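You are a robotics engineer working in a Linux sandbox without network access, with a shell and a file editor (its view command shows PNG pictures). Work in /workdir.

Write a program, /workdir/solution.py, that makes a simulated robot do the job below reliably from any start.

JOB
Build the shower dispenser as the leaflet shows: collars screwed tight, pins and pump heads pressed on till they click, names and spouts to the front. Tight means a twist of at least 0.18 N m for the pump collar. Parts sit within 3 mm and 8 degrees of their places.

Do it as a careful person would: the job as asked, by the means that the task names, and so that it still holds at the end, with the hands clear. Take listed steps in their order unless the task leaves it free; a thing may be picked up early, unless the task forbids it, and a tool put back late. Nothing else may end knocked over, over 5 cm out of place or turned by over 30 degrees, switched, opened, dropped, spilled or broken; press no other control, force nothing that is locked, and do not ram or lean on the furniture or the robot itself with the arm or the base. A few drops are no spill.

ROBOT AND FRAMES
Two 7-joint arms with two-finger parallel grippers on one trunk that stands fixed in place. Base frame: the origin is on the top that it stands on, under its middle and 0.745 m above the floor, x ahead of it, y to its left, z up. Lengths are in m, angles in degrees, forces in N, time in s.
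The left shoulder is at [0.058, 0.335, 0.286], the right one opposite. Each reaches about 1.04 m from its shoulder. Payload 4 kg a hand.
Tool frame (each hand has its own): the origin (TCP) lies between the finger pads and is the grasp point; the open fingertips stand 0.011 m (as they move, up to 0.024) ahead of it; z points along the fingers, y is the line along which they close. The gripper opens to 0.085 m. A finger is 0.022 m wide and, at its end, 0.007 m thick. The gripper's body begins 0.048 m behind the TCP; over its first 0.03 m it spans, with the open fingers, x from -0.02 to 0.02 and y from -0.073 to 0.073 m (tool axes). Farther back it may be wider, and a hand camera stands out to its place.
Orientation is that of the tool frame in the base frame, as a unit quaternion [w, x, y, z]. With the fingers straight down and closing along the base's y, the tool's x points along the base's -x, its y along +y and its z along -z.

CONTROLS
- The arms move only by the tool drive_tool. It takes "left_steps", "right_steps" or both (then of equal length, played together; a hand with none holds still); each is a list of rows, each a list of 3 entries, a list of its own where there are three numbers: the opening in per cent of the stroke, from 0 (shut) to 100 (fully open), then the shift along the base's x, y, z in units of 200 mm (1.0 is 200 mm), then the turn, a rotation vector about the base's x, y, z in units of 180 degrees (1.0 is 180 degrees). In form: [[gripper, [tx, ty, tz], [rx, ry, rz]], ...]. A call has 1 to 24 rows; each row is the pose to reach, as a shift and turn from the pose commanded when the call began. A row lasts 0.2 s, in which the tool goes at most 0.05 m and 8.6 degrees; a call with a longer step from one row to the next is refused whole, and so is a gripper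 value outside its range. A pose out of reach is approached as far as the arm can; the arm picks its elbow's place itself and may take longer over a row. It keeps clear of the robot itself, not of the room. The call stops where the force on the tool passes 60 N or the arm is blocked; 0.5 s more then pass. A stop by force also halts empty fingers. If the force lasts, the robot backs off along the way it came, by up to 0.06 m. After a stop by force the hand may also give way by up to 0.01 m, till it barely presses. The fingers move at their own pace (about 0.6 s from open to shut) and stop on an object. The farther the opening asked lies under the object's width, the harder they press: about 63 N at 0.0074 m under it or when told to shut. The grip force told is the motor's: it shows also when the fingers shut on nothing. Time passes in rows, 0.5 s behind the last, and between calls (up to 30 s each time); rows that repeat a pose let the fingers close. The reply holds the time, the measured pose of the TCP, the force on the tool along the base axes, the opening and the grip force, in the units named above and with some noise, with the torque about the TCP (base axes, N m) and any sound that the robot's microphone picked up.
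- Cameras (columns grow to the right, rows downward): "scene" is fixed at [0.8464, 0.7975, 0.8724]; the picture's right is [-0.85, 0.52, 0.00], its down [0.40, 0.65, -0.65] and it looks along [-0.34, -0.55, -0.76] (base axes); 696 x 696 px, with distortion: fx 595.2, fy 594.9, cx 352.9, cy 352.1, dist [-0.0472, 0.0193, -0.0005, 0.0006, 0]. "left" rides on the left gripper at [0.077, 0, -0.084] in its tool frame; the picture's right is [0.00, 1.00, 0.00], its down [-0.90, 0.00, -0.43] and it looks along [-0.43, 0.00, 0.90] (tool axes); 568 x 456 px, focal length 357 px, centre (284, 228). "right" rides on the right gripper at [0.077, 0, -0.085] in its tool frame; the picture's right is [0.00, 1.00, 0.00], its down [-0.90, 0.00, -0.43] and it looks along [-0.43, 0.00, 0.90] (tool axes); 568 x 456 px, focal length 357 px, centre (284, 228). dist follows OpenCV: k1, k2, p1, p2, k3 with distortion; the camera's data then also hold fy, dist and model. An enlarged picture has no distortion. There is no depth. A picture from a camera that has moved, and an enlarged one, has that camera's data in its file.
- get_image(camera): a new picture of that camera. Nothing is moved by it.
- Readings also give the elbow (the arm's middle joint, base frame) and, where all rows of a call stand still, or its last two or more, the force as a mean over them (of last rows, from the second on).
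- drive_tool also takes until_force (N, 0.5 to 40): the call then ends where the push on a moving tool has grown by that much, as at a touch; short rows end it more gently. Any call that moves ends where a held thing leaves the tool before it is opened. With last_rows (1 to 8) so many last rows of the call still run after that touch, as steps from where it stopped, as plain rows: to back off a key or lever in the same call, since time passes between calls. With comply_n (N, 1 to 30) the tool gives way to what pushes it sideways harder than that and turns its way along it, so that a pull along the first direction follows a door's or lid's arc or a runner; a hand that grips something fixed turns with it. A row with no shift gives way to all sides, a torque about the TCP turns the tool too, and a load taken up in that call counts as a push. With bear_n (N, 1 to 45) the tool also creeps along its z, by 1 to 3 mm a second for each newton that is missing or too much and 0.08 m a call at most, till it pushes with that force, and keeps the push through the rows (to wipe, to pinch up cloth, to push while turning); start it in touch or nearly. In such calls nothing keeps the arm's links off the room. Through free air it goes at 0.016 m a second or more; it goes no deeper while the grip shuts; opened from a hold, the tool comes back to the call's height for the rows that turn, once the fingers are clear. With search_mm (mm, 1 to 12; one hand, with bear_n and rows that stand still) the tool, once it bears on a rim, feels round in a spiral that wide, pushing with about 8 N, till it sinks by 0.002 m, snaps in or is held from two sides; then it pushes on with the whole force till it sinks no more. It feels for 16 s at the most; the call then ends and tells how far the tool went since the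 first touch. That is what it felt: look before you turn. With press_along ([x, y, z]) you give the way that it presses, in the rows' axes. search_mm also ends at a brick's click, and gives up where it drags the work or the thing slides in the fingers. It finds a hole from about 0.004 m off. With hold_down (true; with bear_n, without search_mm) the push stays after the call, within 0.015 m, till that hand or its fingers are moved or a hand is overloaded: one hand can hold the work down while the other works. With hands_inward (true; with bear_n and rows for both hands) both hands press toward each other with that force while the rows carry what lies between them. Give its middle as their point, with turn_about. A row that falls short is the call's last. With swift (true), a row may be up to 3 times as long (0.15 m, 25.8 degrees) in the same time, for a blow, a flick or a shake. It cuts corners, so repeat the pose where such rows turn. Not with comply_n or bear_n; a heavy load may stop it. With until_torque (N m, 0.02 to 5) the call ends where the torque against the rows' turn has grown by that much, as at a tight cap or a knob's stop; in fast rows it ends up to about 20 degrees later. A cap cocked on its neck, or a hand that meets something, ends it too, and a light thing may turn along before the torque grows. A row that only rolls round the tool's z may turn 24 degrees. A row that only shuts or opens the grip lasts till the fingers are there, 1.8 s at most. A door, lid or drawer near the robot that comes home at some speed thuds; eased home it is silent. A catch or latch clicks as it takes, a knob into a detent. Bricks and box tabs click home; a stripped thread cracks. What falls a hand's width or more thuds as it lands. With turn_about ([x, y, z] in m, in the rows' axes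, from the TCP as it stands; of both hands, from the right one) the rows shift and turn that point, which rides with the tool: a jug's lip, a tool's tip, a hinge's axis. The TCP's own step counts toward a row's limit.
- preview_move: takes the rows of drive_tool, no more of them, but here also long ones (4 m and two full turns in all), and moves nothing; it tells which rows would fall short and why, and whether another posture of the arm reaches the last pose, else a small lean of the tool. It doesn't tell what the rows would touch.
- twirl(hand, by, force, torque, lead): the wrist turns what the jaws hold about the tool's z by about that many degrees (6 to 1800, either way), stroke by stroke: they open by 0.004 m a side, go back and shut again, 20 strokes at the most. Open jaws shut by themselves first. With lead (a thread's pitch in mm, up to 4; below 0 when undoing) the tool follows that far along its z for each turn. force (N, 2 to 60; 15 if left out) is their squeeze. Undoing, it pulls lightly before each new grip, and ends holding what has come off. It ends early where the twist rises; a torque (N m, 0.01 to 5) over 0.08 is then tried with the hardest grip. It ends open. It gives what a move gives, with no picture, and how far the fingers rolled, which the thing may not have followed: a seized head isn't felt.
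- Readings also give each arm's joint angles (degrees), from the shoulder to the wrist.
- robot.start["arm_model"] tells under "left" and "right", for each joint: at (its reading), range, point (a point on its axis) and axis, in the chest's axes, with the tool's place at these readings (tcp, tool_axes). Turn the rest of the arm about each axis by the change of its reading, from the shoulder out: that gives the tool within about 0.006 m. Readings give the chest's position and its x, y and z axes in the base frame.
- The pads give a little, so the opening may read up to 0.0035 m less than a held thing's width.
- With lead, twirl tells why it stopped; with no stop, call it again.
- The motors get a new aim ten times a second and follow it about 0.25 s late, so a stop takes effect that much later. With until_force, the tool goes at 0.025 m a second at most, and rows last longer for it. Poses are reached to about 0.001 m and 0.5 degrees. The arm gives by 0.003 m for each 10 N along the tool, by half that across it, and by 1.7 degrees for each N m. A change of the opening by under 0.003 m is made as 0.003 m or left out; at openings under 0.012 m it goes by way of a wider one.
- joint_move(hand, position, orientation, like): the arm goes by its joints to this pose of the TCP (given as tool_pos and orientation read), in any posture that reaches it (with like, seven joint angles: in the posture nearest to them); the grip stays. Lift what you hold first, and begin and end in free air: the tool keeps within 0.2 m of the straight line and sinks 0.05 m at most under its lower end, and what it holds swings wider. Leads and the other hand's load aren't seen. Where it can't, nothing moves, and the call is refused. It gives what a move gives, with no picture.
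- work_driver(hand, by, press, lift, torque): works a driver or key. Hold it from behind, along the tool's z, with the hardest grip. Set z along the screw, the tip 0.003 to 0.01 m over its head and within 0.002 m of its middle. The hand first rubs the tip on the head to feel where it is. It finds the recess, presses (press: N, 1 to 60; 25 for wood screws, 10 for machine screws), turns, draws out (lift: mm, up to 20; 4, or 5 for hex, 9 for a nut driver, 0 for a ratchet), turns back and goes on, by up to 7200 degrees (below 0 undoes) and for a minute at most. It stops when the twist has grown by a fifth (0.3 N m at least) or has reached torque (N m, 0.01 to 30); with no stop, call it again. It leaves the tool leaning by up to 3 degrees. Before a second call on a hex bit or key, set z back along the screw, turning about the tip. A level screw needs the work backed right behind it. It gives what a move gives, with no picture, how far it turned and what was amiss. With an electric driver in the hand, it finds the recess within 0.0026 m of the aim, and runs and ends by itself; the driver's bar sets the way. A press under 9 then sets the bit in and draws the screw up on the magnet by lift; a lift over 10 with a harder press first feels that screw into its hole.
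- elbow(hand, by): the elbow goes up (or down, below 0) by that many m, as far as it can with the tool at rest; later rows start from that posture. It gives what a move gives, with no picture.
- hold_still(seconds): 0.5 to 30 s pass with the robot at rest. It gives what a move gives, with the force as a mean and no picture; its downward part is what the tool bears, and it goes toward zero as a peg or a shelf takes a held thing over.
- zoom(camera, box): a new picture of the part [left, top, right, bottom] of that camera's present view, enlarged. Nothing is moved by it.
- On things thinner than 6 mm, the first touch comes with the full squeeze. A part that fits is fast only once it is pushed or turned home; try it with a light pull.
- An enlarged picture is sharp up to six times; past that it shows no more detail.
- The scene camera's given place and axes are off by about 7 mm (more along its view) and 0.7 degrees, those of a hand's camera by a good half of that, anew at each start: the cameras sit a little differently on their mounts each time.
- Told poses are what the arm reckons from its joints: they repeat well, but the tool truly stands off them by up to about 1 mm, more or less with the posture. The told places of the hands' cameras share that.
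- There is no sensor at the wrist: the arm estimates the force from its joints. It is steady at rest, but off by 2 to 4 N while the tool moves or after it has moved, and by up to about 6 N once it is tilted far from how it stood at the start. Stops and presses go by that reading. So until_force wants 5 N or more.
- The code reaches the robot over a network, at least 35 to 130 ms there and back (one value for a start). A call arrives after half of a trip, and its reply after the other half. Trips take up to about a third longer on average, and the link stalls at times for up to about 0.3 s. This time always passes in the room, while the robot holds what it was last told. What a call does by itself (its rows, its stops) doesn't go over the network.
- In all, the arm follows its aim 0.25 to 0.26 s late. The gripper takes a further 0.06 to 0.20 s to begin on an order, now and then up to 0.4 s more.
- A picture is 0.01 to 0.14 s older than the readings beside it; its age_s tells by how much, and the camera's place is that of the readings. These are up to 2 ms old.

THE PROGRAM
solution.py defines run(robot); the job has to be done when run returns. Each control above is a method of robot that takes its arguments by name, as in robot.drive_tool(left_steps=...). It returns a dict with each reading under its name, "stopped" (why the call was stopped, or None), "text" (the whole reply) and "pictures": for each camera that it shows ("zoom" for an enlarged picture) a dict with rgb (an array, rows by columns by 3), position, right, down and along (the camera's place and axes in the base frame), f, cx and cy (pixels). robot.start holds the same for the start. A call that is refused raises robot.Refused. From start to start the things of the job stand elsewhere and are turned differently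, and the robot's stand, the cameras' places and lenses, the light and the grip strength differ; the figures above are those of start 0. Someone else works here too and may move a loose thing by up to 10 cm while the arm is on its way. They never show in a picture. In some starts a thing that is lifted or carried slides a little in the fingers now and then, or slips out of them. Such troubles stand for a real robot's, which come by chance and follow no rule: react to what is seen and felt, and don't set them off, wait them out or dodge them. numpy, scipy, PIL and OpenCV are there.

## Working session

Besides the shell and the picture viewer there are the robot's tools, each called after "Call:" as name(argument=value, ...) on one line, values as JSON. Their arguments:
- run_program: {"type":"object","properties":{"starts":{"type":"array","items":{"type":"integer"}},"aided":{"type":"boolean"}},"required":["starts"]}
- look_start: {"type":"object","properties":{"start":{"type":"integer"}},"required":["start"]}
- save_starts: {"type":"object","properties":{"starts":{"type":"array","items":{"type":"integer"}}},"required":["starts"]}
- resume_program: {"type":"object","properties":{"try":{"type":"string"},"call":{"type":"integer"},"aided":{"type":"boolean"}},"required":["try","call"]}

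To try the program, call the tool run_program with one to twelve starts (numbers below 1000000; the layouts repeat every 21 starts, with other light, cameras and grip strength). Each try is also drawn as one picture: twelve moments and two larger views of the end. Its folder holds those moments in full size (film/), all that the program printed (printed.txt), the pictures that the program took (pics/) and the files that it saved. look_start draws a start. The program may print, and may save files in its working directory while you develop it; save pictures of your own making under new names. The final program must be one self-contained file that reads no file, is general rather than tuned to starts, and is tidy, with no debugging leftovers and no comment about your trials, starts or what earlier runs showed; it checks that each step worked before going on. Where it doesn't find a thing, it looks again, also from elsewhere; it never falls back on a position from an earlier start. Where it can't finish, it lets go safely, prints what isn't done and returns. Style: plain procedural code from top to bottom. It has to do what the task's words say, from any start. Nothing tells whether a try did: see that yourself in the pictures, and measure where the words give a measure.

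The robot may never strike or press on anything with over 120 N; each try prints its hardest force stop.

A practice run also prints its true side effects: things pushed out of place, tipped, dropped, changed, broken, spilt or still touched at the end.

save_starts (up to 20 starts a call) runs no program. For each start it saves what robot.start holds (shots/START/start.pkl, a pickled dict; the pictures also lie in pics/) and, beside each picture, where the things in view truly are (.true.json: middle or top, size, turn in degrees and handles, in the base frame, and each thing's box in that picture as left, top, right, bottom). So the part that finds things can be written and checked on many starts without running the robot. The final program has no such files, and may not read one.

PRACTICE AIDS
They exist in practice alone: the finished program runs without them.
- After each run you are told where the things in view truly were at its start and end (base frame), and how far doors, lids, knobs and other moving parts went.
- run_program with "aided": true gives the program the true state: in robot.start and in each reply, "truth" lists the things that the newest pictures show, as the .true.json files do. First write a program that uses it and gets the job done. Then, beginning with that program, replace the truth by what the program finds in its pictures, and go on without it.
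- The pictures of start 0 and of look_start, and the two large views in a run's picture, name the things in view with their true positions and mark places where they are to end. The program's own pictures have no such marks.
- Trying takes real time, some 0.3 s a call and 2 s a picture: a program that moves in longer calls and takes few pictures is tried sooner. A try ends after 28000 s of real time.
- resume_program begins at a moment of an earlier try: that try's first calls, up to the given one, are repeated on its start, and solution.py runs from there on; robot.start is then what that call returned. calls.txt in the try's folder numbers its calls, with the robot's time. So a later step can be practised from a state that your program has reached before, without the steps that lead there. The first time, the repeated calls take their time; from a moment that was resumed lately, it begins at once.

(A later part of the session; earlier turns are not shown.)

```bash
cd /workdir && cat dev/p6_look.py
```

```text
# ---------------------------------------------------------------- looking

LENSES = {}
CASTS = {}
MAT_COLOUR = np.array([-0.085, 0, -0.085])
PLAIN, CERTAIN, SURE, DOUBTFUL, LIKELY = 0.86, 0.8, 0.72, 0.62, 0.55


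def lens(name):
    """A camera's whole view as the camera stands now, without a new picture."""
    return dict(LENSES[name], told=tool(name) @ MOUNT) if name in HANDS else LENSES[name]


def white_balance(view):
    """Note a camera's colour cast by how it has shown the bare mat so far."""
    casts = CASTS.setdefault(view['name'], [])
    if len(view['mat']) > 250:
        colour = np.median(np.log(sample(view['rgb'], view['mat']) + 6.0), 0)
        casts.append(np.clip(colour - colour[1] - MAT_COLOUR, -0.12, 0.12))
    if casts:
        view['cast'] = np.median(casts, 0)


def snap(name, points=None):
    """A new picture without distortion: the part of the view round the points, or all of it."""
    if not STATE['steady']:
        command('hold_still', seconds=0.5)
    whole = lens(name)
    size = np.array(whole['rgb'].shape[1::-1], float)
    middle, half = size / 2, size / 2
    if points is not None:
        pixels = np.clip(project(whole, points), 0, size)
        half = size / 2 * np.clip((np.ptp(pixels, axis=0) / size).max() + 0.04, 1 / 6, 1)
        middle = np.clip((pixels.min(0) + pixels.max(0)) / 2, half, size - half)
    window = np.r_[middle - half, middle + half].round().astype(int).tolist()
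    view = as_view(command('zoom', camera=name, box=window)['pictures']['zoom'], name)
    if name in HANDS:
        view['tool'] = frame(tool(name)[:3, 3], view['told'][:3, :3] @ MOUNT[:3, :3].T)
        view.update(told=view['tool'] @ MOUNT, blockers=[(fingers(width(name)), view['tool'])])
    else:
        view['blockers'] = arm_solids('left') + arm_solids('right') + robot_feet()
    if 'mat' in FIXED:
        h, w = view['rgb'].shape[:2]
        pixels = lattice(range(6, w, 12), range(6, h, 12))
        ground = on_level(view, pixels, MAT_TOP + 1)
        bare = depth_in(MAT['solids'][0], apply(inverse(FIXED['mat'][1]), ground) - [0, 0, 3]) > 0
        view['mat'] = pixels[bare & ~covered(view, ground, standing())]
        white_balance(view)
    return view


def around(body, T, margin=6):
    """The corners of a box round a shape."""
    return apply(T, corners(body, margin))


def correct_eye(view, seen, true):
    """Set a camera's mount right by a thing that it saw at one pose and that truly has another."""
    EYES[view['name']] = inverse(view['told']) @ true @ inverse(seen) @ camera(view)


def calibrate(hand):
    """Find how a hand's camera sits, from where it sees the finger pads at three openings."""
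    pairs = []
    for opening in (30, 58, STROKE):
        set_opening(hand, opening)
        shown = pads(width(hand))
        view = snap(hand, around(shown, tool(hand), 5))
        pairs.append((dict(view, blockers=[]), pads(width(hand))))
    T = view['tool']
    shifts = lattice(np.arange(-12, 13), np.arange(-12, 13), np.arange(-12, 13, 2)) @ camera(view)[:3, :3].T
    scores = sum(scan(shot, shown, T, shifts, 0.8) for shot, shown in pairs[1:])
    trials = [fit(pairs, shift(*shifts[k]) @ T, (8, 8, 8, 0.5, 0.5, 0.5), (1.5, 1.2, 1, 0.6, 0.4), prior=T) for k in np.argsort(-scores)[:8]]
    seen, share, _ = fit(pairs, max(trials, key=lambda t: t[1])[0], (8, 8, 8, 1, 1, 1), (1, 0.7, 0.5, 0.4, 0.3, 0.3, 0.3), prior=T)
    correct_eye(view, seen, T)
    return share > 0.55


def viewpoints(hand, point, distance, part):
    """Tool poses from which the hand's camera looks at a point, the easiest to reach first; a part there should not be hidden."""
    world, found, leans = obstacles(hand), [], (20, 0, 35)
    for lean, yaw in itertools.product(leans, range(0, 360, 30)):
        T = shift(*point) @ turn('z', yaw) @ DOWN @ turn('y', lean) @ inverse(MOUNT @ shift(0, 0, distance))
        q, cost = postures(hand, T)
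        if len(q) and clearance(np.vstack([placed(hand_cloud(STROKE)[::3], [T]), arm_cloud(hand, q[0])]), world) > 15:
            eye = dict(name=hand, told=T @ MOUNT, blockers=[])
            if not covered(eye, np.array([point]) + [0, 0, 30], [FIXED['leaflet']])[0]:
                blocked = covered(eye, apply(part['pose'], part['body']['P']), standing(part)).mean() if part else 0
                found.append((cost[0] + np.abs(q[0] - joints(hand)).max() / 100 + leans.index(lean) * 0.7 + 6 * blocked, T))
    return [T for _, T in sorted(found, key=first)]


def look_from(point, distance, skip=0, part=None):
    """Bring a hand's camera over a point, passing over the easiest views if told to. Gives the hand, or None."""
    for hand in sorted(HANDS, key=lambda h: abs(np.linalg.norm(ARMS[h]['shoulder'][:2] - point[:2]) - 450) - 150 * (h == STATE['busy'])):
        poses = viewpoints(hand, point, distance, part)
        for T in (poses[skip:] + poses[:skip])[:3]:
            if use(hand) and travel(hand, T):
                open_to(hand, STROKE)
                return hand
    return None


def use(hand):
    """Make a hand the working one, and park the other."""
    STATE['busy'] = hand
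    return park(HANDS[hand == 'left'])


def levelled(T):
    return shift(T[0, 3], T[1, 3], MAT_TOP) @ turn('z', heading(T[:, 0]))


def set_base(T):
    WORK[:] = T
    FIXED['base'] = BASE['solids'] + STOPS, T


WORK = np.eye(4)


def find_workplace():
    """Find the mat, the dispenser's base and the leaflet, and set the scene camera right by the base."""
    view = snap('scene')
    score, mat = search(view, MAT, 'mat', shift(0, 0, MAT_TOP), about_z(range(0, 180, 3)), np.array([400.0, 0]), 550)
    if score < 0.5:
        return False
    mat = fit([(view, MAT)], mat, (30, 30, 0, 0, 0, 5), (15, 10, 6, 4, 3))[0]
    near = snap('scene', around(MAT, mat, 0) * [0.6, 0.6, 1] + apply(mat, MAT['core']) * [0.4, 0.4, 0])
    tries = []
    for way in (mat, mat @ shift(*MAT['core']) @ turn('z', 180) @ shift(*-MAT['core'])):
        T = search(near, BASE, 'paper', shift(0, 0, MAT_TOP), about_z(heading(way[:, 0]) + np.arange(-12, 13, 4)), apply(way, BASE['core']), 60)[1]
        if T is not None:
            T = fit([(near, BASE)], T, (9, 9, 0, 0, 0, 3), (4, 3, 2, 2, 1.5, 1))[0]
            tries.append((agreement(near, BASE, 'paper', T), way, T))
    score, mat, seen = max(tries, key=first, default=(0, None, None))
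    if score < LIKELY:
        return False
    close = snap('scene', around(BASE, seen))
    seen = fit([(close, BASE)], align(close, BASE, seen, 1.2, (-1, 0, 1)), (9, 9, 20, 1, 1, 2), (2, 2, 1.5, 1.2, 1, 0.7, 0.5, 0.5))[0]
    set_base(seen)
    FIXED['mat'] = MAT['solids'], mat
    if not find_leaflet(view):
        return False
    for attempt in range(3):
        hand = look_from(apply(WORK, BASE['core']), 300, 3 * attempt)
        if hand:
            above = snap(hand, around(BASE, WORK, 25))
            T = search(above, BASE, 'paper', shift(0, 0, MAT_TOP), about_z(heading(WORK[:, 0]) + np.arange(-4, 5, 2)), apply(WORK, BASE['core']), 45)[1]
            if T is not None:
                T = align(above, BASE, align(above, BASE, T, 2, (-2, -1, 0, 1, 2)), 0.8, (-0.5, 0, 0.5))
                T = fit([(above, BASE)], T, (9, 9, 2, 0.1, 0.1, 3), (2, 1.5, 1.2, 1, 0.7, 0.5, 0.4))[0]
                if agreement(above, BASE, 'paper', T) > LIKELY:
                    break
    else:
        return False
    set_base(levelled(T))
    correct_eye(close, seen, WORK)
    mat = shift(*(WORK @ inverse(seen) @ mat)[:2, 3], MAT_TOP) @ turn('z', heading(WORK[:, 0]))
    FIXED['mat'] = MAT['solids'], fit([(view, MAT)], mat, (20, 20, 0, 0, 0, 3), (12, 8, 5, 3, 2))[0]
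    return find_leaflet(view)


def find_leaflet(view):
    FIXED.pop('leaflet', None)
    score, T = search(view, LEAFLET, 'paper', LEANING, about_z(heading(WORK[:, 0]) + np.arange(-24, 25, 2)), apply(WORK, [-200, 0, 0]), 140)
    if score < 0.5:
        return False
    FIXED['leaflet'] = [box(-14, 3, -214, 214, -5, 302)], fit([(view, LEAFLET)], T, (20, 20, 0, 0, 0, 5), (10, 7, 5, 4, 3))[0]
    return True


def headings(part, way, step=7.5):
    """The turns about the vertical under which a part that lies in this way looks different."""
    if abs(way['pose'][2, 2]) < 0.99:
        return np.arange(0, 360, step)
    return np.arange(0, 360 / part['turns'], step) if part['turns'] else [0]


def colour_of(part, way):
    return 'wood' if way['by_holder'] else part['colour']


def rating(view, part, way, T, others):
    """How well a part that lies in a way at T agrees with a view, and what share of it the view shows."""
    score = agreement(view, way['body'], colour_of(part, way), T, others)
    ring = unit(lattice((-2, -1, 1, 2), (-2, -1, 1, 2), [0]))
    if way['by_holder']:
        score *= 1 - 0.5 * sample(likeness(view, 'wood'), project(view, apply(T, 4 * ring + [0, 0, 5]))).mean()
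    if part['kind'] == 'head' and T[2, 2] > 0.8:
        middle, rim = (np.median(sample(view['rgb'], project(view, apply(T, r * ring + [0, 0, 18])))) + 6 for r in (2, 8))
        score *= 0.7 + 0.3 * ramp(middle / rim, 0.55, 0.75)
    if part['colour'] == 'white' and way is part['anyhow']:
        inner = apply(T, 0.7 * part['body']['P'][::5] + 0.3 * part['core'])
        score *= ramp(sample(likeness(view, 'white'), project(view, inner)).mean(), 0.2, 0.6)
    return score, share_shown(view, way['body'], T, others)


def doubt(view, part, T):
    """What it takes off a part's agreement at T that the view shows other, known things there."""
    rest_of_kit = [p for p in PARTS if p is not part and p['pose'] is not None]
    core, others = apply(T, part['core']), standing(part)
    for twin in rest_of_kit:
        if (twin['kind'], twin['colour']) == (part['kind'], part['colour']) and np.linalg.norm(on_level(view, project(view, where(twin)), core[2]) - core) < 8:
            return 1.0
    if part['name'] not in view['like']:
        shapes = [(BASE, WORK), (MAT_RIM, FIXED['mat'][1])] + [(p['detail'], p['pose']) for p in rest_of_kit]
        view['like'][part['name']] = [np.vstack(column) for column in zip(*(edge_points(view, body, U, others)[1:3] for body, U in shapes))]
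    known, known_normal = view['like'][part['name']]
    pixels, normal = edge_points(view, part['body'], T, others)[1:3]
    scale, apart = view['f'] / np.linalg.norm(core - camera(view)[:3, 3]), pixels[:, None] - known
    same = (np.abs((apart * known_normal).sum(2)) < scale + 0.5) & (np.linalg.norm(apart, axis=2) < 2.2 * scale + 1) & (np.abs(normal @ known_normal.T) > 0.9)
    return 0.5 * max(np.average(same.any(1), weights=fair_shares(normal)) - 0.1, 0) if len(pixels) else 1.0


def leeway(part, way, T):
    """How far a fit may shift and turn a part that lies in a way."""
    lean = 4 if part['turns'] == 0 and abs(T[2, 2]) < 0.9 else 0.2
    return (5, 5, 6, 6, 6, 6) if way is part['anyhow'] else (5, 5, 0.4 if part['size'] > 100 else 0.1, lean, lean, 8)


def refine(view, part, way, T, others):
    """Fit a part that lies in the given way to a view, from near its pose. Gives how well it agrees, and the pose."""
    body, spread, reaches = way['body'], leeway(part, way, T), (1.2, 0.9, 0.6, 0.4)
    if way is part['anyhow']:
        rough = [(silhouette(view, part['colour']), body)]
        for reach in np.geomspace(part['size'] / 14, 1.2, 4):
            T = fit(rough, T, spread, (reach, reach), others)[0]
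    else:
        yaws = np.arange(-4, 5) * np.clip(200 / part['size'], 1, 2) if len(headings(part, way)) > 1 else (0,)
        T, reaches = align(view, body, T, max(part['size'] / 220, 0.5), yaws, others), (1.6,) + reaches
    T = fit([(view, body)], T, spread, reaches, others)[0]
    score, shown = rating(view, part, way, T, others)
    return score * ramp(shown, 0.15, 0.62), T


def recognise(part, view, spot, radius):
    """How a part lies that a view shows within radius of a spot: how well it agrees, the way of lying, and the pose."""
    others, best, pixel = standing(part), (0.0, None, None), project(view, spot)
    cloud, step = part_cloud(part), 2.5 if part['turns'] == 2 else 7.5
    firm = standing(*[p for p in PARTS if not p['done']])
    for way, level in itertools.product(part['rests'], (MAT_TOP, 0.0)):
        pose = raised(way['pose'], level)
        centre = on_level(view, pixel, apply(pose, part['core'])[2]) + (apply(pose, way['body']['core']) - apply(pose, part['core']))
        if level in (support(centre, -radius - 4), support(centre, radius + 4)):
            score, T = search(view, way['body'], colour_of(part, way), pose, about_z(headings(part, way, step)), centre, radius, others, 120)
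            if score > 0.35:
                score, T = refine(view, part, way, T, others)
                points = placed(cloud, [T])
                score -= 0.04 * (way is not part['rests'][0]) + 0.2 * (level > support(apply(T, part['core']), 4)) + 0.07 * (clearance(points, others) < -4)
                if score > max(best[0], 0.4) and clearance(points, firm) > -4:
                    best = max(best, (score - doubt(view, part, T), way, T), key=first)
    return best


def leanings(part):
    """Turns that bring all the sides of a part to the top that look different."""
    turns = 4 if part['kind'] == 'plate' else part['turns']
    return [turn('y', tilt) @ turn('z', roll) for tilt in range(0, 181, 15)
            for roll in np.linspace(0, 360 / max(turns, 1), int(24 * np.sin(np.radians(tilt)) / turns) + 1 if turns else 1, endpoint=False)]


def tipped(part, T, axis, degrees):
    """The pose T turned about one of a part's axes through its core."""
    return T @ shift(*part['core']) @ turn(axis, degrees) @ shift(*-part['core'])


def unsteady(part, T, others):
    """How far a part at T floats over what is under it, and what its not resting there takes off its agreement."""
    points = apply(T, part_cloud(part, 3 + part['size'] / 60)[:, :3])
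    apart = distances(points, others + [TABLE])
    feet = points[apart < max(apart.min(), 0) + 4, :2] - apply(T, part['core'])[:2]
    overhang = -(feet @ unit(lattice(range(-2, 3), range(-2, 3))).T).max(0).min()
    return apart.min(), 0.2 * ramp(overhang, 3, 12)


def refine_anyhow(view, part, T, others):
    """Like refine, for a part that may lie at any slant; it has to rest on something and not be about to topple."""
    score, T = refine(view, part, part['anyhow'], T, others)
    floating = unsteady(part, T, others)[0]
    T = shift(*unit(T[:3, 3] - camera(view)[:3, 3]) * np.clip(floating, -10, 10)) @ T
    return score - 0.07 - 0.2 * ramp(abs(floating), 5, 20) - unsteady(part, T, others)[1] - (doubt(view, part, T) if score > 0.45 else 0), T


def weigh(views, part, way, T):
    """Fit a part that lies in a way to views from two sides. Gives how well it agrees with them, the way and the pose."""
    if way is None:
        return 0.0, None, None
    body, others, less = way['body'], standing(part), 0.03 * (way is not part['rests'][0])
    if way is part['anyhow']:
        shifts = np.vstack([np.outer(range(-30, 31), unit(apply(T, part['core']) - camera(view)[:3, 3])) for view in views])
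        T = shift(*shifts[sum(scan(view, body, T, shifts, 1, others) for view in views).argmax()]) @ T
    T = fit([(view, body) for view in views], T, leeway(part, way, T), (2.5, 2, 1.6, 1.2, 0.9, 0.6, 0.4), others)[0]
    if way is part['anyhow']:
        less = 0.06 + 0.2 * ramp(abs(unsteady(part, T, others)[0]), 5, 15)
    scores, shown = np.array([rating(view, part, way, T, others) for view in views]).T
    scores -= [doubt(view, part, T) for view in views]
    return scores @ shown / max(shown.sum(), 0.01) * ramp(shown.max(), 0.15, 0.55) - less, way, T


def recognise_anyhow(part, view, spot):
    """Like recognise, for a part that lies aslant on an edge or on other things."""
    others, leans = standing(part), np.array(leanings(part))
    starts = [search(view, part['body'], part['colour'], shift(*spot - part['core']), yaw @ leans, spot, 0.25 * part['size'], others, 45)[1]
              for yaw in about_z(range(0, 360, 15))]
    found = [(0.0, None)]
    for _ in range(3):
        found = sorted(found + [refine_anyhow(view, part, T, others) for T in starts if T is not None], key=first, reverse=True)
        if not 0.42 < found[0][0] < PLAIN:
            break
        leaders = [T for k, (_, T) in enumerate(found) if T is not None and all(gap(T, U)[1] > 5 for _, U in found[:k] if U is not None)][:3]
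        starts = [tipped(part, T, axis, 10 * side) for T in leaders for axis in 'xyz' for side in SIDES]
    return found[0][0], None if found[0][1] is None else part['anyhow'], found[0][1]


def read_label(part, view, T):
    """Of the four poses in which a name plate fills the same room as at T, the one that has its label where the view shows it."""
    eye, options = camera(view)[:3, 3], []
    before = WORK if part['pose'] is None else part['pose']
    for flip in (np.eye(4), turn('z', 180), turn('x', 180), turn('y', 180)):
        U = T @ shift(0, 0, 15) @ flip @ shift(0, 0, -15)
        facing = unit(apply(inverse(U), eye) - [0, 0, 15])[0]
        points = lattice([2.9 * np.sign(facing)], range(-15, 16, 2), LABEL_ROWS + [30 - z for z in LABEL_ROWS])
        pixels = project(view, apply(U, points))
        shown = in_picture(view, pixels) & ~covered(view, apply(U, points), standing(part) + [part['holder']] * bool(part['holder']))
        wrong = np.abs(1 - sample(likeness(view, part['colour']), pixels) - (facing > 0) * (points[:, 2] > 15))
        options.append((ramp(abs(facing), 0.15, 0.35) * np.mean(wrong * shown) + gap(U, before)[1] / 2000, U))
    return min(options, key=first)[1]


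def put_down(part, way, T, view=None):
    """Note that a part lies at T."""
    if way and way['holder'] and (not part['holder'] or way['holder'][0]['edges'] or gap(part['holder'][1], T)[0] < 15):
        part['holder'] = way['holder'], T
    if part['turns'] == 0:
        level = unit(np.cross([0, 0, 1] if abs(T[2, 2]) < 0.98 else -WORK[:3, 0], T[:3, 2]))
        T = frame(T[:3, 3], np.column_stack([np.cross(level, T[:3, 2]), level, T[:3, 2]]))
    part.update(pose=read_label(part, view, T) if view and part['kind'] == 'plate' else T, rest=way)


def where(part):
    return apply(part['pose'], part['core'])


def candidates(part, way, view, spots):
    """The likeliest poses round the spots for a part that lies in a way, each with a rough score."""
    others, turns = standing(part), about_z(headings(part, way))
    hits = [search(view, way['body'], colour_of(part, way), raised(way['pose'], c[2]), turns, c, TILE / 2, others) for c in spots]
    hits = [(score - doubt(view, part, T), T) for score, T in sorted(hits, key=first, reverse=True)[:9]
            if score > 0.42 and apply(inverse(WORK) @ T, part['core'])[0] < TABLE_FRONT]
    return [hit for hit in sorted(hits, key=first, reverse=True)[:5] if hit[0] > 0.38]


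def landfall(part, view, point):
    """Where a part that is seen at a point comes to rest, going along the line of sight."""
    ray, world = unit(point - camera(view)[:3, 3]), standing(part) + [TABLE]
    need = min(part['body']['hi'] - part['body']['lo']) / 2 + 2
    steps = (point + t * ray for t in range(-30, 200, 3))
    return next((p for p in steps if clearance(np.array([[*p, need]]), world) < 0), point)


def sighting(part, close, score, way, T):
    """What a close view shows of a part; it counts for less at a spot where something else was taken for the part before."""
    errors = sum(np.linalg.norm(apply(T, part['core']) - spot) < 10 for spot in part['mistaken']) if way else 0
    return score - 0.12 * errors, way, T, close


def seek(part, view, spots, least=SURE, anyhow=False):
    """Search a view for a part round the spots, and make sure of it in an enlarged picture. With anyhow, it may lie at any slant."""
    best, tried, hints = (least, None), [], []
    spots = spots[in_picture(view, project(view, spots), -view['f'] * 80 / camera(view)[2, 3])]
    for way in part['rests']:
        for score, T in candidates(part, way, view, spots) if best[0] < CERTAIN else ():
            core = apply(T, part['core'])
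            hints += [(score - np.linalg.norm(core - part['lost_near']) / 2000, core)] if anyhow and not way['by_holder'] else []
            new = best[0] < CERTAIN and all(np.linalg.norm(core - c) > 0.2 * part['size'] for c in tried)
            if new and refine(view, part, way, T, standing(part))[0] > 0.4:
                tried.append(core)
                close = snap(view['name'], around(way['body'], T, 20))
                best = max(best, sighting(part, close, *recognise(part, close, core, min(0.4 * part['size'], 30))), key=first)
    tried = []
    for _, core in sorted(hints, key=first, reverse=True) if anyhow else ():
        core = landfall(part, view, core)
        if best[0] < CERTAIN and len(tried) < 3 and all(np.linalg.norm(core - c) > 0.25 * part['size'] for c in tried):
            tried.append(core)
            close = snap(view['name'], core + (0.4 * part['size'] + 12) * lattice(SIDES, SIDES, SIDES))
            best = max(best, sighting(part, close, *recognise_anyhow(part, close, core)), key=first)
    if best[1] is not None:
        put_down(part, *best[1:])
    return best[1] is not None


TILE = 110.0


def tiles(centre, count):
    """Spots on the mat or the table, count of them to each side of a centre."""
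    steps = range(-count, count + 1)
    return np.array([[*spot[:2], support(spot)] for spot in centre + TILE * lattice(steps, steps, [0])])


def over_dispenser():
    return apply(WORK, lattice((-20, 90), (-110, 0, 110), [95]))


def regions(anyhow):
    """Spots that cover the mat, and spots that cover the table round it; with anyhow also the top of the dispenser."""
    spots = tiles(WORK[:3, 3], 7)
    spots = spots[apply(inverse(WORK), spots)[:, 0] < TABLE_FRONT + 60]
    outside = -depth_in(MAT['solids'][0], apply(inverse(FIXED['mat'][1]), spots))
    return [spots[outside < 70]] + [over_dispenser()] * anyhow + [spots[(outside >= 70) & (outside < 290)]]


def overview():
    """The scene camera's view of the workplace, with the arms out of the way."""
    for hand in HANDS:
        park(hand)
    return snap('scene', apply(WORK, lattice((-250, 220), (-560, 420), [0])))


def survey(parts):
    """Look for the parts with the scene camera, the big ones first."""
    view = overview()
    for spots in regions(False):
        for part in sorted(parts, key=lambda p: -np.prod(p['body']['hi'] - p['body']['lo']) * (1 + 9 * (p['kind'] == 'bottle'))):
            if part['pose'] is None:
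                seek(part, view, spots)
```

```bash
cd /workdir && cat dev/p7_plan.py dev/p9_run.py
```

```text
# ---------------------------------------------------------------- planning

HOVER = 70.0
LET_GO = 4.5
PAD_SPOTS = ((0, 99, 0), (0, 2.5, 1.5), (0, 1.6, 2.2), (7, 4, 1.2), (-7, 4, 1.2), (9.5, 1.3, 3), (-9.5, 1.3, 3))
PARKED_ARM = [rod(55, 0, 720)]
GRASPS = {}
PLANNED = {}


def grasps(part):
    """All the ways to hold a part: the tool's poses and the fingertips' corners in the part's frame, the widths and the costs."""
    if part['kind'] not in GRASPS:
        rows = []
        for (point, line, across, depth), flip, tilt, (aside, deepest, extra) in itertools.product(part['grips'], (0, 180), range(-180, 180, 15), PAD_SPOTS):
            G = shift(*point) @ line @ turn('z', flip) @ DOWN @ turn('y', tilt) @ shift(aside, 0, min(depth, deepest) - fingertip(across))
            tips = apply(G, lattice((-11, 11), (-across / 2, across / 2), [fingertip(across)]))
            out_of_view = 1.2 * (apply(inverse(G), corners(part['body']))[:, 0].max() > 80)
            rows.append((G, tips, across, extra + out_of_view + np.linalg.norm(point - part['core']) / 25 + across / 30))
        GRASPS[part['kind']] = [np.array(column) for column in zip(*rows)]
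    return GRASPS[part['kind']]


def once(function, T, *arguments):
    """Work a thing out for a tool pose only once while a plan is made."""
    key = (function, (T[:3].round(2) + 0.0).tobytes()) + tuple(a for a in arguments if isinstance(a, (str, float)))
    if key not in PLANNED:
        PLANNED[key] = function(T, *arguments)
    return PLANNED[key]


def hand_room(T, across, opening, world):
    """The least room for a hand that comes to T along its fingers and closes there from opening to across."""
    there = np.vstack([hand_cloud(opening), hand_cloud(across + 2)[::2]])
    least = clearance(placed(there, [T]), world, 5.0)
    if least < 0:
        return least
    return min(least, clearance(placed(hand_cloud(opening)[::2], [T @ shift(0, 0, -back) for back in (12, 35, HOVER)]), world, 5.0))


def way_in(T, across, world):
    """How wide to open for a grasp, and what the lack of room costs; None where there is no room."""
    options = []
    for spare in (16, 10, 6):
        least = hand_room(T, across, across + spare, world)
        if least > 0.35:
            options.append((1.5 / (0.5 + least) + 8 / spare, across + spare))
        if least > 0.9 or least < -6:
            break
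    return min(options, default=None)


def release_height(T, across, drop, world):
    """How far over the pose T the hand has room to let go; None where that is more than drop."""
    height = 0.0
    while height <= drop:
        least = hand_room(raised(T, height), across, across + LET_GO, world)
        if least > 0.45:
            return height
        height += max(0.8 - least, 0.7)
    return None


def arm_cost(T, hand, world):
    """What the easiest posture costs in which the arm reaches T and keeps clear."""
    other = [(PARKED_ARM, shift(*ARMS[HANDS[hand == 'left']]['shoulder'][:2], 0))]
    for q, cost in itertools.islice(zip(*postures(hand, T)), 8):
        if clearance(arm_cloud(hand, q), world + other, 1.0) > 0:
            return cost + 0.3 * np.abs(q - joints(hand)).max() / 90
    return np.inf


def lift_height(part):
    """How far a part has to rise to be clear of its holder, of the dispenser and of its neighbours."""
    cloud, world = part_cloud(part), surroundings(part)
    return next((up for up in range(25, 130, 10) if clearance(placed(cloud, [raised(part['pose'], up)]), world) > 8), 25)


def goals_at(part, T, way=None):
    """The poses that leave a part the same as at T; way is how it lies there, None in its place."""
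    limits = dict(entry=10, drop=2.0, lean=77) if way else {key: part[key] for key in ('entry', 'drop', 'lean')}
    return [dict(limits, pose=T @ turn('z', yaw), way=way) for yaw in np.arange(0, 360, 360 / (part['turns'] or 12))]


def landing(part, hand, G, across, goal, world):
    """What it costs to put a part that is held by G at a goal, and how high over it to let go."""
    T = goal['pose'] @ G
    height = once(release_height, T, float(across), float(goal['drop']), world)
    if height is None or part['clicks'] and not goal['way'] and apply(G, [0, 0, fingertip(across)])[0] > 25:
        return np.inf, None
    return height / 8 + max(once(arm_cost, raised(T, up), hand, world) for up in (0, goal['entry'] + 35)), height


def mishaps(part, hand, hold):
    """What a grasp costs for being like those that the hand has tried in vain."""
    gaps = [gap(hold, T) for h, T in part['failed'] if h == hand]
    return sum(8 * max(1 - far / 80 - turned / 60, 0) for far, turned in gaps)


def best_leg(part, T, lift, goals, world, bound=np.inf):
    """The cheapest way, under the bound, to take a part that lies at T to one of the goals; None if there is none."""
    if not goals:
        return None
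    G, tips, across, price = grasps(part)
    upward = T[2, :3] @ G[:, :3, :3]
    usable = np.flatnonzero((upward[:, 2] < -0.22) & (np.abs(upward[:, 1]) < 0.6)
                            & (apply(T, tips)[..., 2].min(1) > support(apply(T, part['core'])) + 0.3))
    ends = np.array([goal['pose'][2, :3] for goal in goals]) @ G[usable, :3, :3]
    leans = [np.degrees(np.arccos(np.clip(-z, -1, 1))) for z in (upward[usable, 2:], ends[..., 2])]
    plain = price[usable, None] + sum(lean / 20 + (lean / 45) ** 2 for lean in leans)
    plain[(leans[1] > goals[0]['lean']) | (np.abs(ends[..., 1]) > 0.15)] = np.inf
    best, with_part = None, world + [(part['body']['solids'], T)]
    for row, column in zip(*np.unravel_index(np.argsort(plain, axis=None), plain.shape)):
        i, goal = usable[row], goals[column]
        if plain[row, column] + 0.8 >= bound:
            break
        hold = T @ G[i]
        opening = once(way_in, hold, float(across[i]), with_part)
        for hand in HANDS * (opening is not None):
            cost = plain[row, column] + opening[0] + (hand != STATE['busy']) + mishaps(part, hand, hold)
            if cost < bound:
                cost += max(once(arm_cost, pose, hand, world) for pose in (hold, hold @ shift(0, 0, -HOVER), raised(hold, lift)))
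            if cost < bound:
                more, height = landing(part, hand, G[i], across[i], goal, world)
                if cost + more < bound:
                    bound = cost + more
                    best = dict(cost=bound, hand=hand, G=G[i], across=across[i], opening=opening[1], goal=goal, height=height)
    return best


def free_spots(world, count=2):
    """Places on the mat that have the most room round them."""
    spots = apply(FIXED['mat'][1], lattice(range(-20, 170, 25), range(-330, 331, 30), [0]))
    things = [thing for thing in world if thing is not FIXED['mat'] and thing is not TABLE]
    worth = np.array([clearance(np.column_stack([p + [[0, 0, 5], [0, 0, 40]], [0, 0]]), things, 95.0) for p in spots])
    worth -= 0.04 * np.linalg.norm(spots - WORK[:3, 3], axis=1)
    chosen = []
    for _ in range(count):
        chosen.append(spots[worth.argmax()])
        worth[np.linalg.norm(spots - chosen[-1], axis=1) < 130] = -1e3
    return chosen


def stopovers(part, world):
    """Poses on the mat in which a part could be put down on its way, each with its way of lying."""
    cloud, things = part_cloud(part), [thing for thing in world if thing is not FIXED['mat'] and thing is not TABLE]
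    for spot, way, flip in itertools.product(free_spots(world), part['rests'], (0, 180)):
        pose = way['pose'] @ turn('z', flip)
        if placed(cloud, [pose])[:, 2].min() < 1 and (not flip or part['kind'] == 'plate' and pose[2, 2] < 0.9):
            core = apply(pose, part['core'])
            for yaw in headings(part, way)[::4]:
                T = shift(*spot) @ turn('z', yaw + heading(WORK[:, 0])) @ shift(-core[0], -core[1], 0) @ pose
                points = placed(cloud, [T])
                if clearance(points, things) > 6 and all(support(p) for p in points[::40, :3]):
                    yield T, way


def due(part):
    """Whether a part is the next in the leaflet's order."""
    return part is next(p for p in PARTS if not p['done'])


def by_stopover(part, lift, stops, goals, world, bound):
    """The first leg of the cheapest way, under the bound, that leads over one of the stops to one of the goals; None if there is none."""
    best = None
    for T, way in stops:
        leg = best_leg(part, part['pose'], lift, goals_at(part, T, way), world, bound - 3)
        onward = leg and best_leg(part, T, 25, goals, world, min(bound - leg['cost'], 30))
        if onward:
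            best, bound = leg, leg['cost'] + onward['cost'] - 1.2
    return best


def plan(part, earlier=None):
    """The next leg of a part's way: straight to its place, or else to a stopover from which it can go on.

    A part whose turn has not come goes to a stopover. The stopover of an earlier plan is kept while it serves.
    """
    PLANNED.clear()
    world, goals, lift = surroundings(part), goals_at(part, WORK @ part['place']), lift_height(part)
    if earlier and earlier['goal']['way']:
        best = best_leg(part, part['pose'], lift, goals_at(part, earlier['goal']['pose'], earlier['goal']['way']), world, earlier['cost'] + 3)
        if best:
            return best
    best = best_leg(part, part['pose'], lift, goals, world) if due(part) else None
    if best and best['cost'] < 16:
        return best
    stops = list(stopovers(part, world))
    if not best and not best_leg(part, part['pose'], lift, [goal for T, way in stops for goal in goals_at(part, T, way)], world):
        return None
    for _ in range(3):
        best = by_stopover(part, lift, stops, goals, world, best['cost'] - 8 if best else np.inf) or best
        if best:
            break
        goals = [goal for T, way in stops if best_leg(part, T, 25, goals, world, 17) for goal in goals_at(part, T, way)]
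    return best
# ---------------------------------------------------------------- the job

def bring(part, leg):
    """Take a part along a leg of its way. Tells whether that has put it into the dispenser."""
    if not take(part, leg):
        return False
    if put(part, leg):
        return not leg['goal']['way']
    hand, goal = leg['hand'], leg['goal']
    near = tool(hand)[:3, 3]
    if holding(part, leg):
        glide(hand, raised(ARMS[hand]['aim'], 25 - near[2]), 4, until_force=6)
        let_go(part, leg)
    elif not goal['way'] and np.linalg.norm((tool(hand) @ part['grip'] - goal['pose'])[:2, 3]) < 10:
        let_go(part, leg)
        put_down(part, None, goal['pose'])
        if measure(part, hand, SURE):
            return True
    lose(part, near)
    return False


def make_room(part):
    """Put aside the nearest loose part that hems in a part or its place. Tells whether there was one that could be taken."""
    cloud = placed(part_cloud(part), [part['pose'], WORK @ part['place']])
    loose = [p for p in PARTS if p is not part and not p['done'] and p['pose'] is not None and p['rest'] and not p['rest']['by_holder']]
    for apart, other in sorted(((clearance(cloud, [(p['body']['solids'], p['pose'])], 70.0), p) for p in loose), key=first):
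        leg = apart < 70 and come_over(other)
        if leg:
            bring(other, leg)
            return True
    return False


def fasten(part):
    """Check a part that has been put in, and press or screw it home if it needs that. Tells whether it is done."""
    seen = part['kind'] == 'collar' or measure(part, STATE['busy'])
    for _ in range(3):
        if seen and seated(part) and part['rests_at'] and not part['fast']:
            (press if part['clicks'] else tighten)(part)
            part['pose'] = raised(part['pose'], -offset(part)[2] * part['fast'])
            seen = measure(part, STATE['busy'])
    if part['fast'] and not seated(part):
        hand = look_from(where(part), 220, 0, part)
        seen = hand and measure(part, hand)
    return seated(part) and (part['fast'] or seen and not part['rests_at'])


def fit_part(part):
    """Bring a part to its place, fasten it and check it. Tells whether it is done."""
    for _ in range(16):
        leg = come_over(part)
        if seated(part) or leg and bring(part, leg):
            if fasten(part):
                return True
            if part['fast']:
                return False
        elif leg is None and (part['pose'] is None or not make_room(part)):
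            return False
    return False


def get_ready(robot):
    """Raise the arms, set the cameras right and find the dispenser and the parts. Tells whether that worked."""
    STATE.update(robot=robot, reply=robot.start, steady=False, busy='left', clicks=0)
    read_arms(robot.start)
    LENSES.update({name: as_view(picture, name) for name, picture in robot.start['pictures'].items()})
    PARTS[:] = kit()
    for hand in HANDS:
        glide(hand, raised(tool(hand), 430 - tool(hand)[2, 3]))
    for hand in HANDS:
        park(hand)
        calibrate(hand)
    if not find_workplace():
        return False
    survey(PARTS)
    for part in PARTS:
        if part['pose'] is None:
            find(part)
    tubes = [dict(new_part('empty tube', 'tube', 'wood'), done=True) for part in PARTS if part['kind'] == 'pin' and not part['holder']]
    PARTS.extend(tubes)
    survey(tubes)
    return True


def run(robot):
    try:
        if get_ready(robot):
            for part in PARTS:
                part['done'] = part['done'] or fit_part(part)
                if not part['done']:
                    break
    except robot.Refused as trouble:
        print('Stopped:', trouble)
    for hand in HANDS:
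        park(hand)
    missing = [part['name'] for part in PARTS if not part['done']]
    print('Not done: ' + ', '.join(missing) if missing else 'The dispenser is built.')
```

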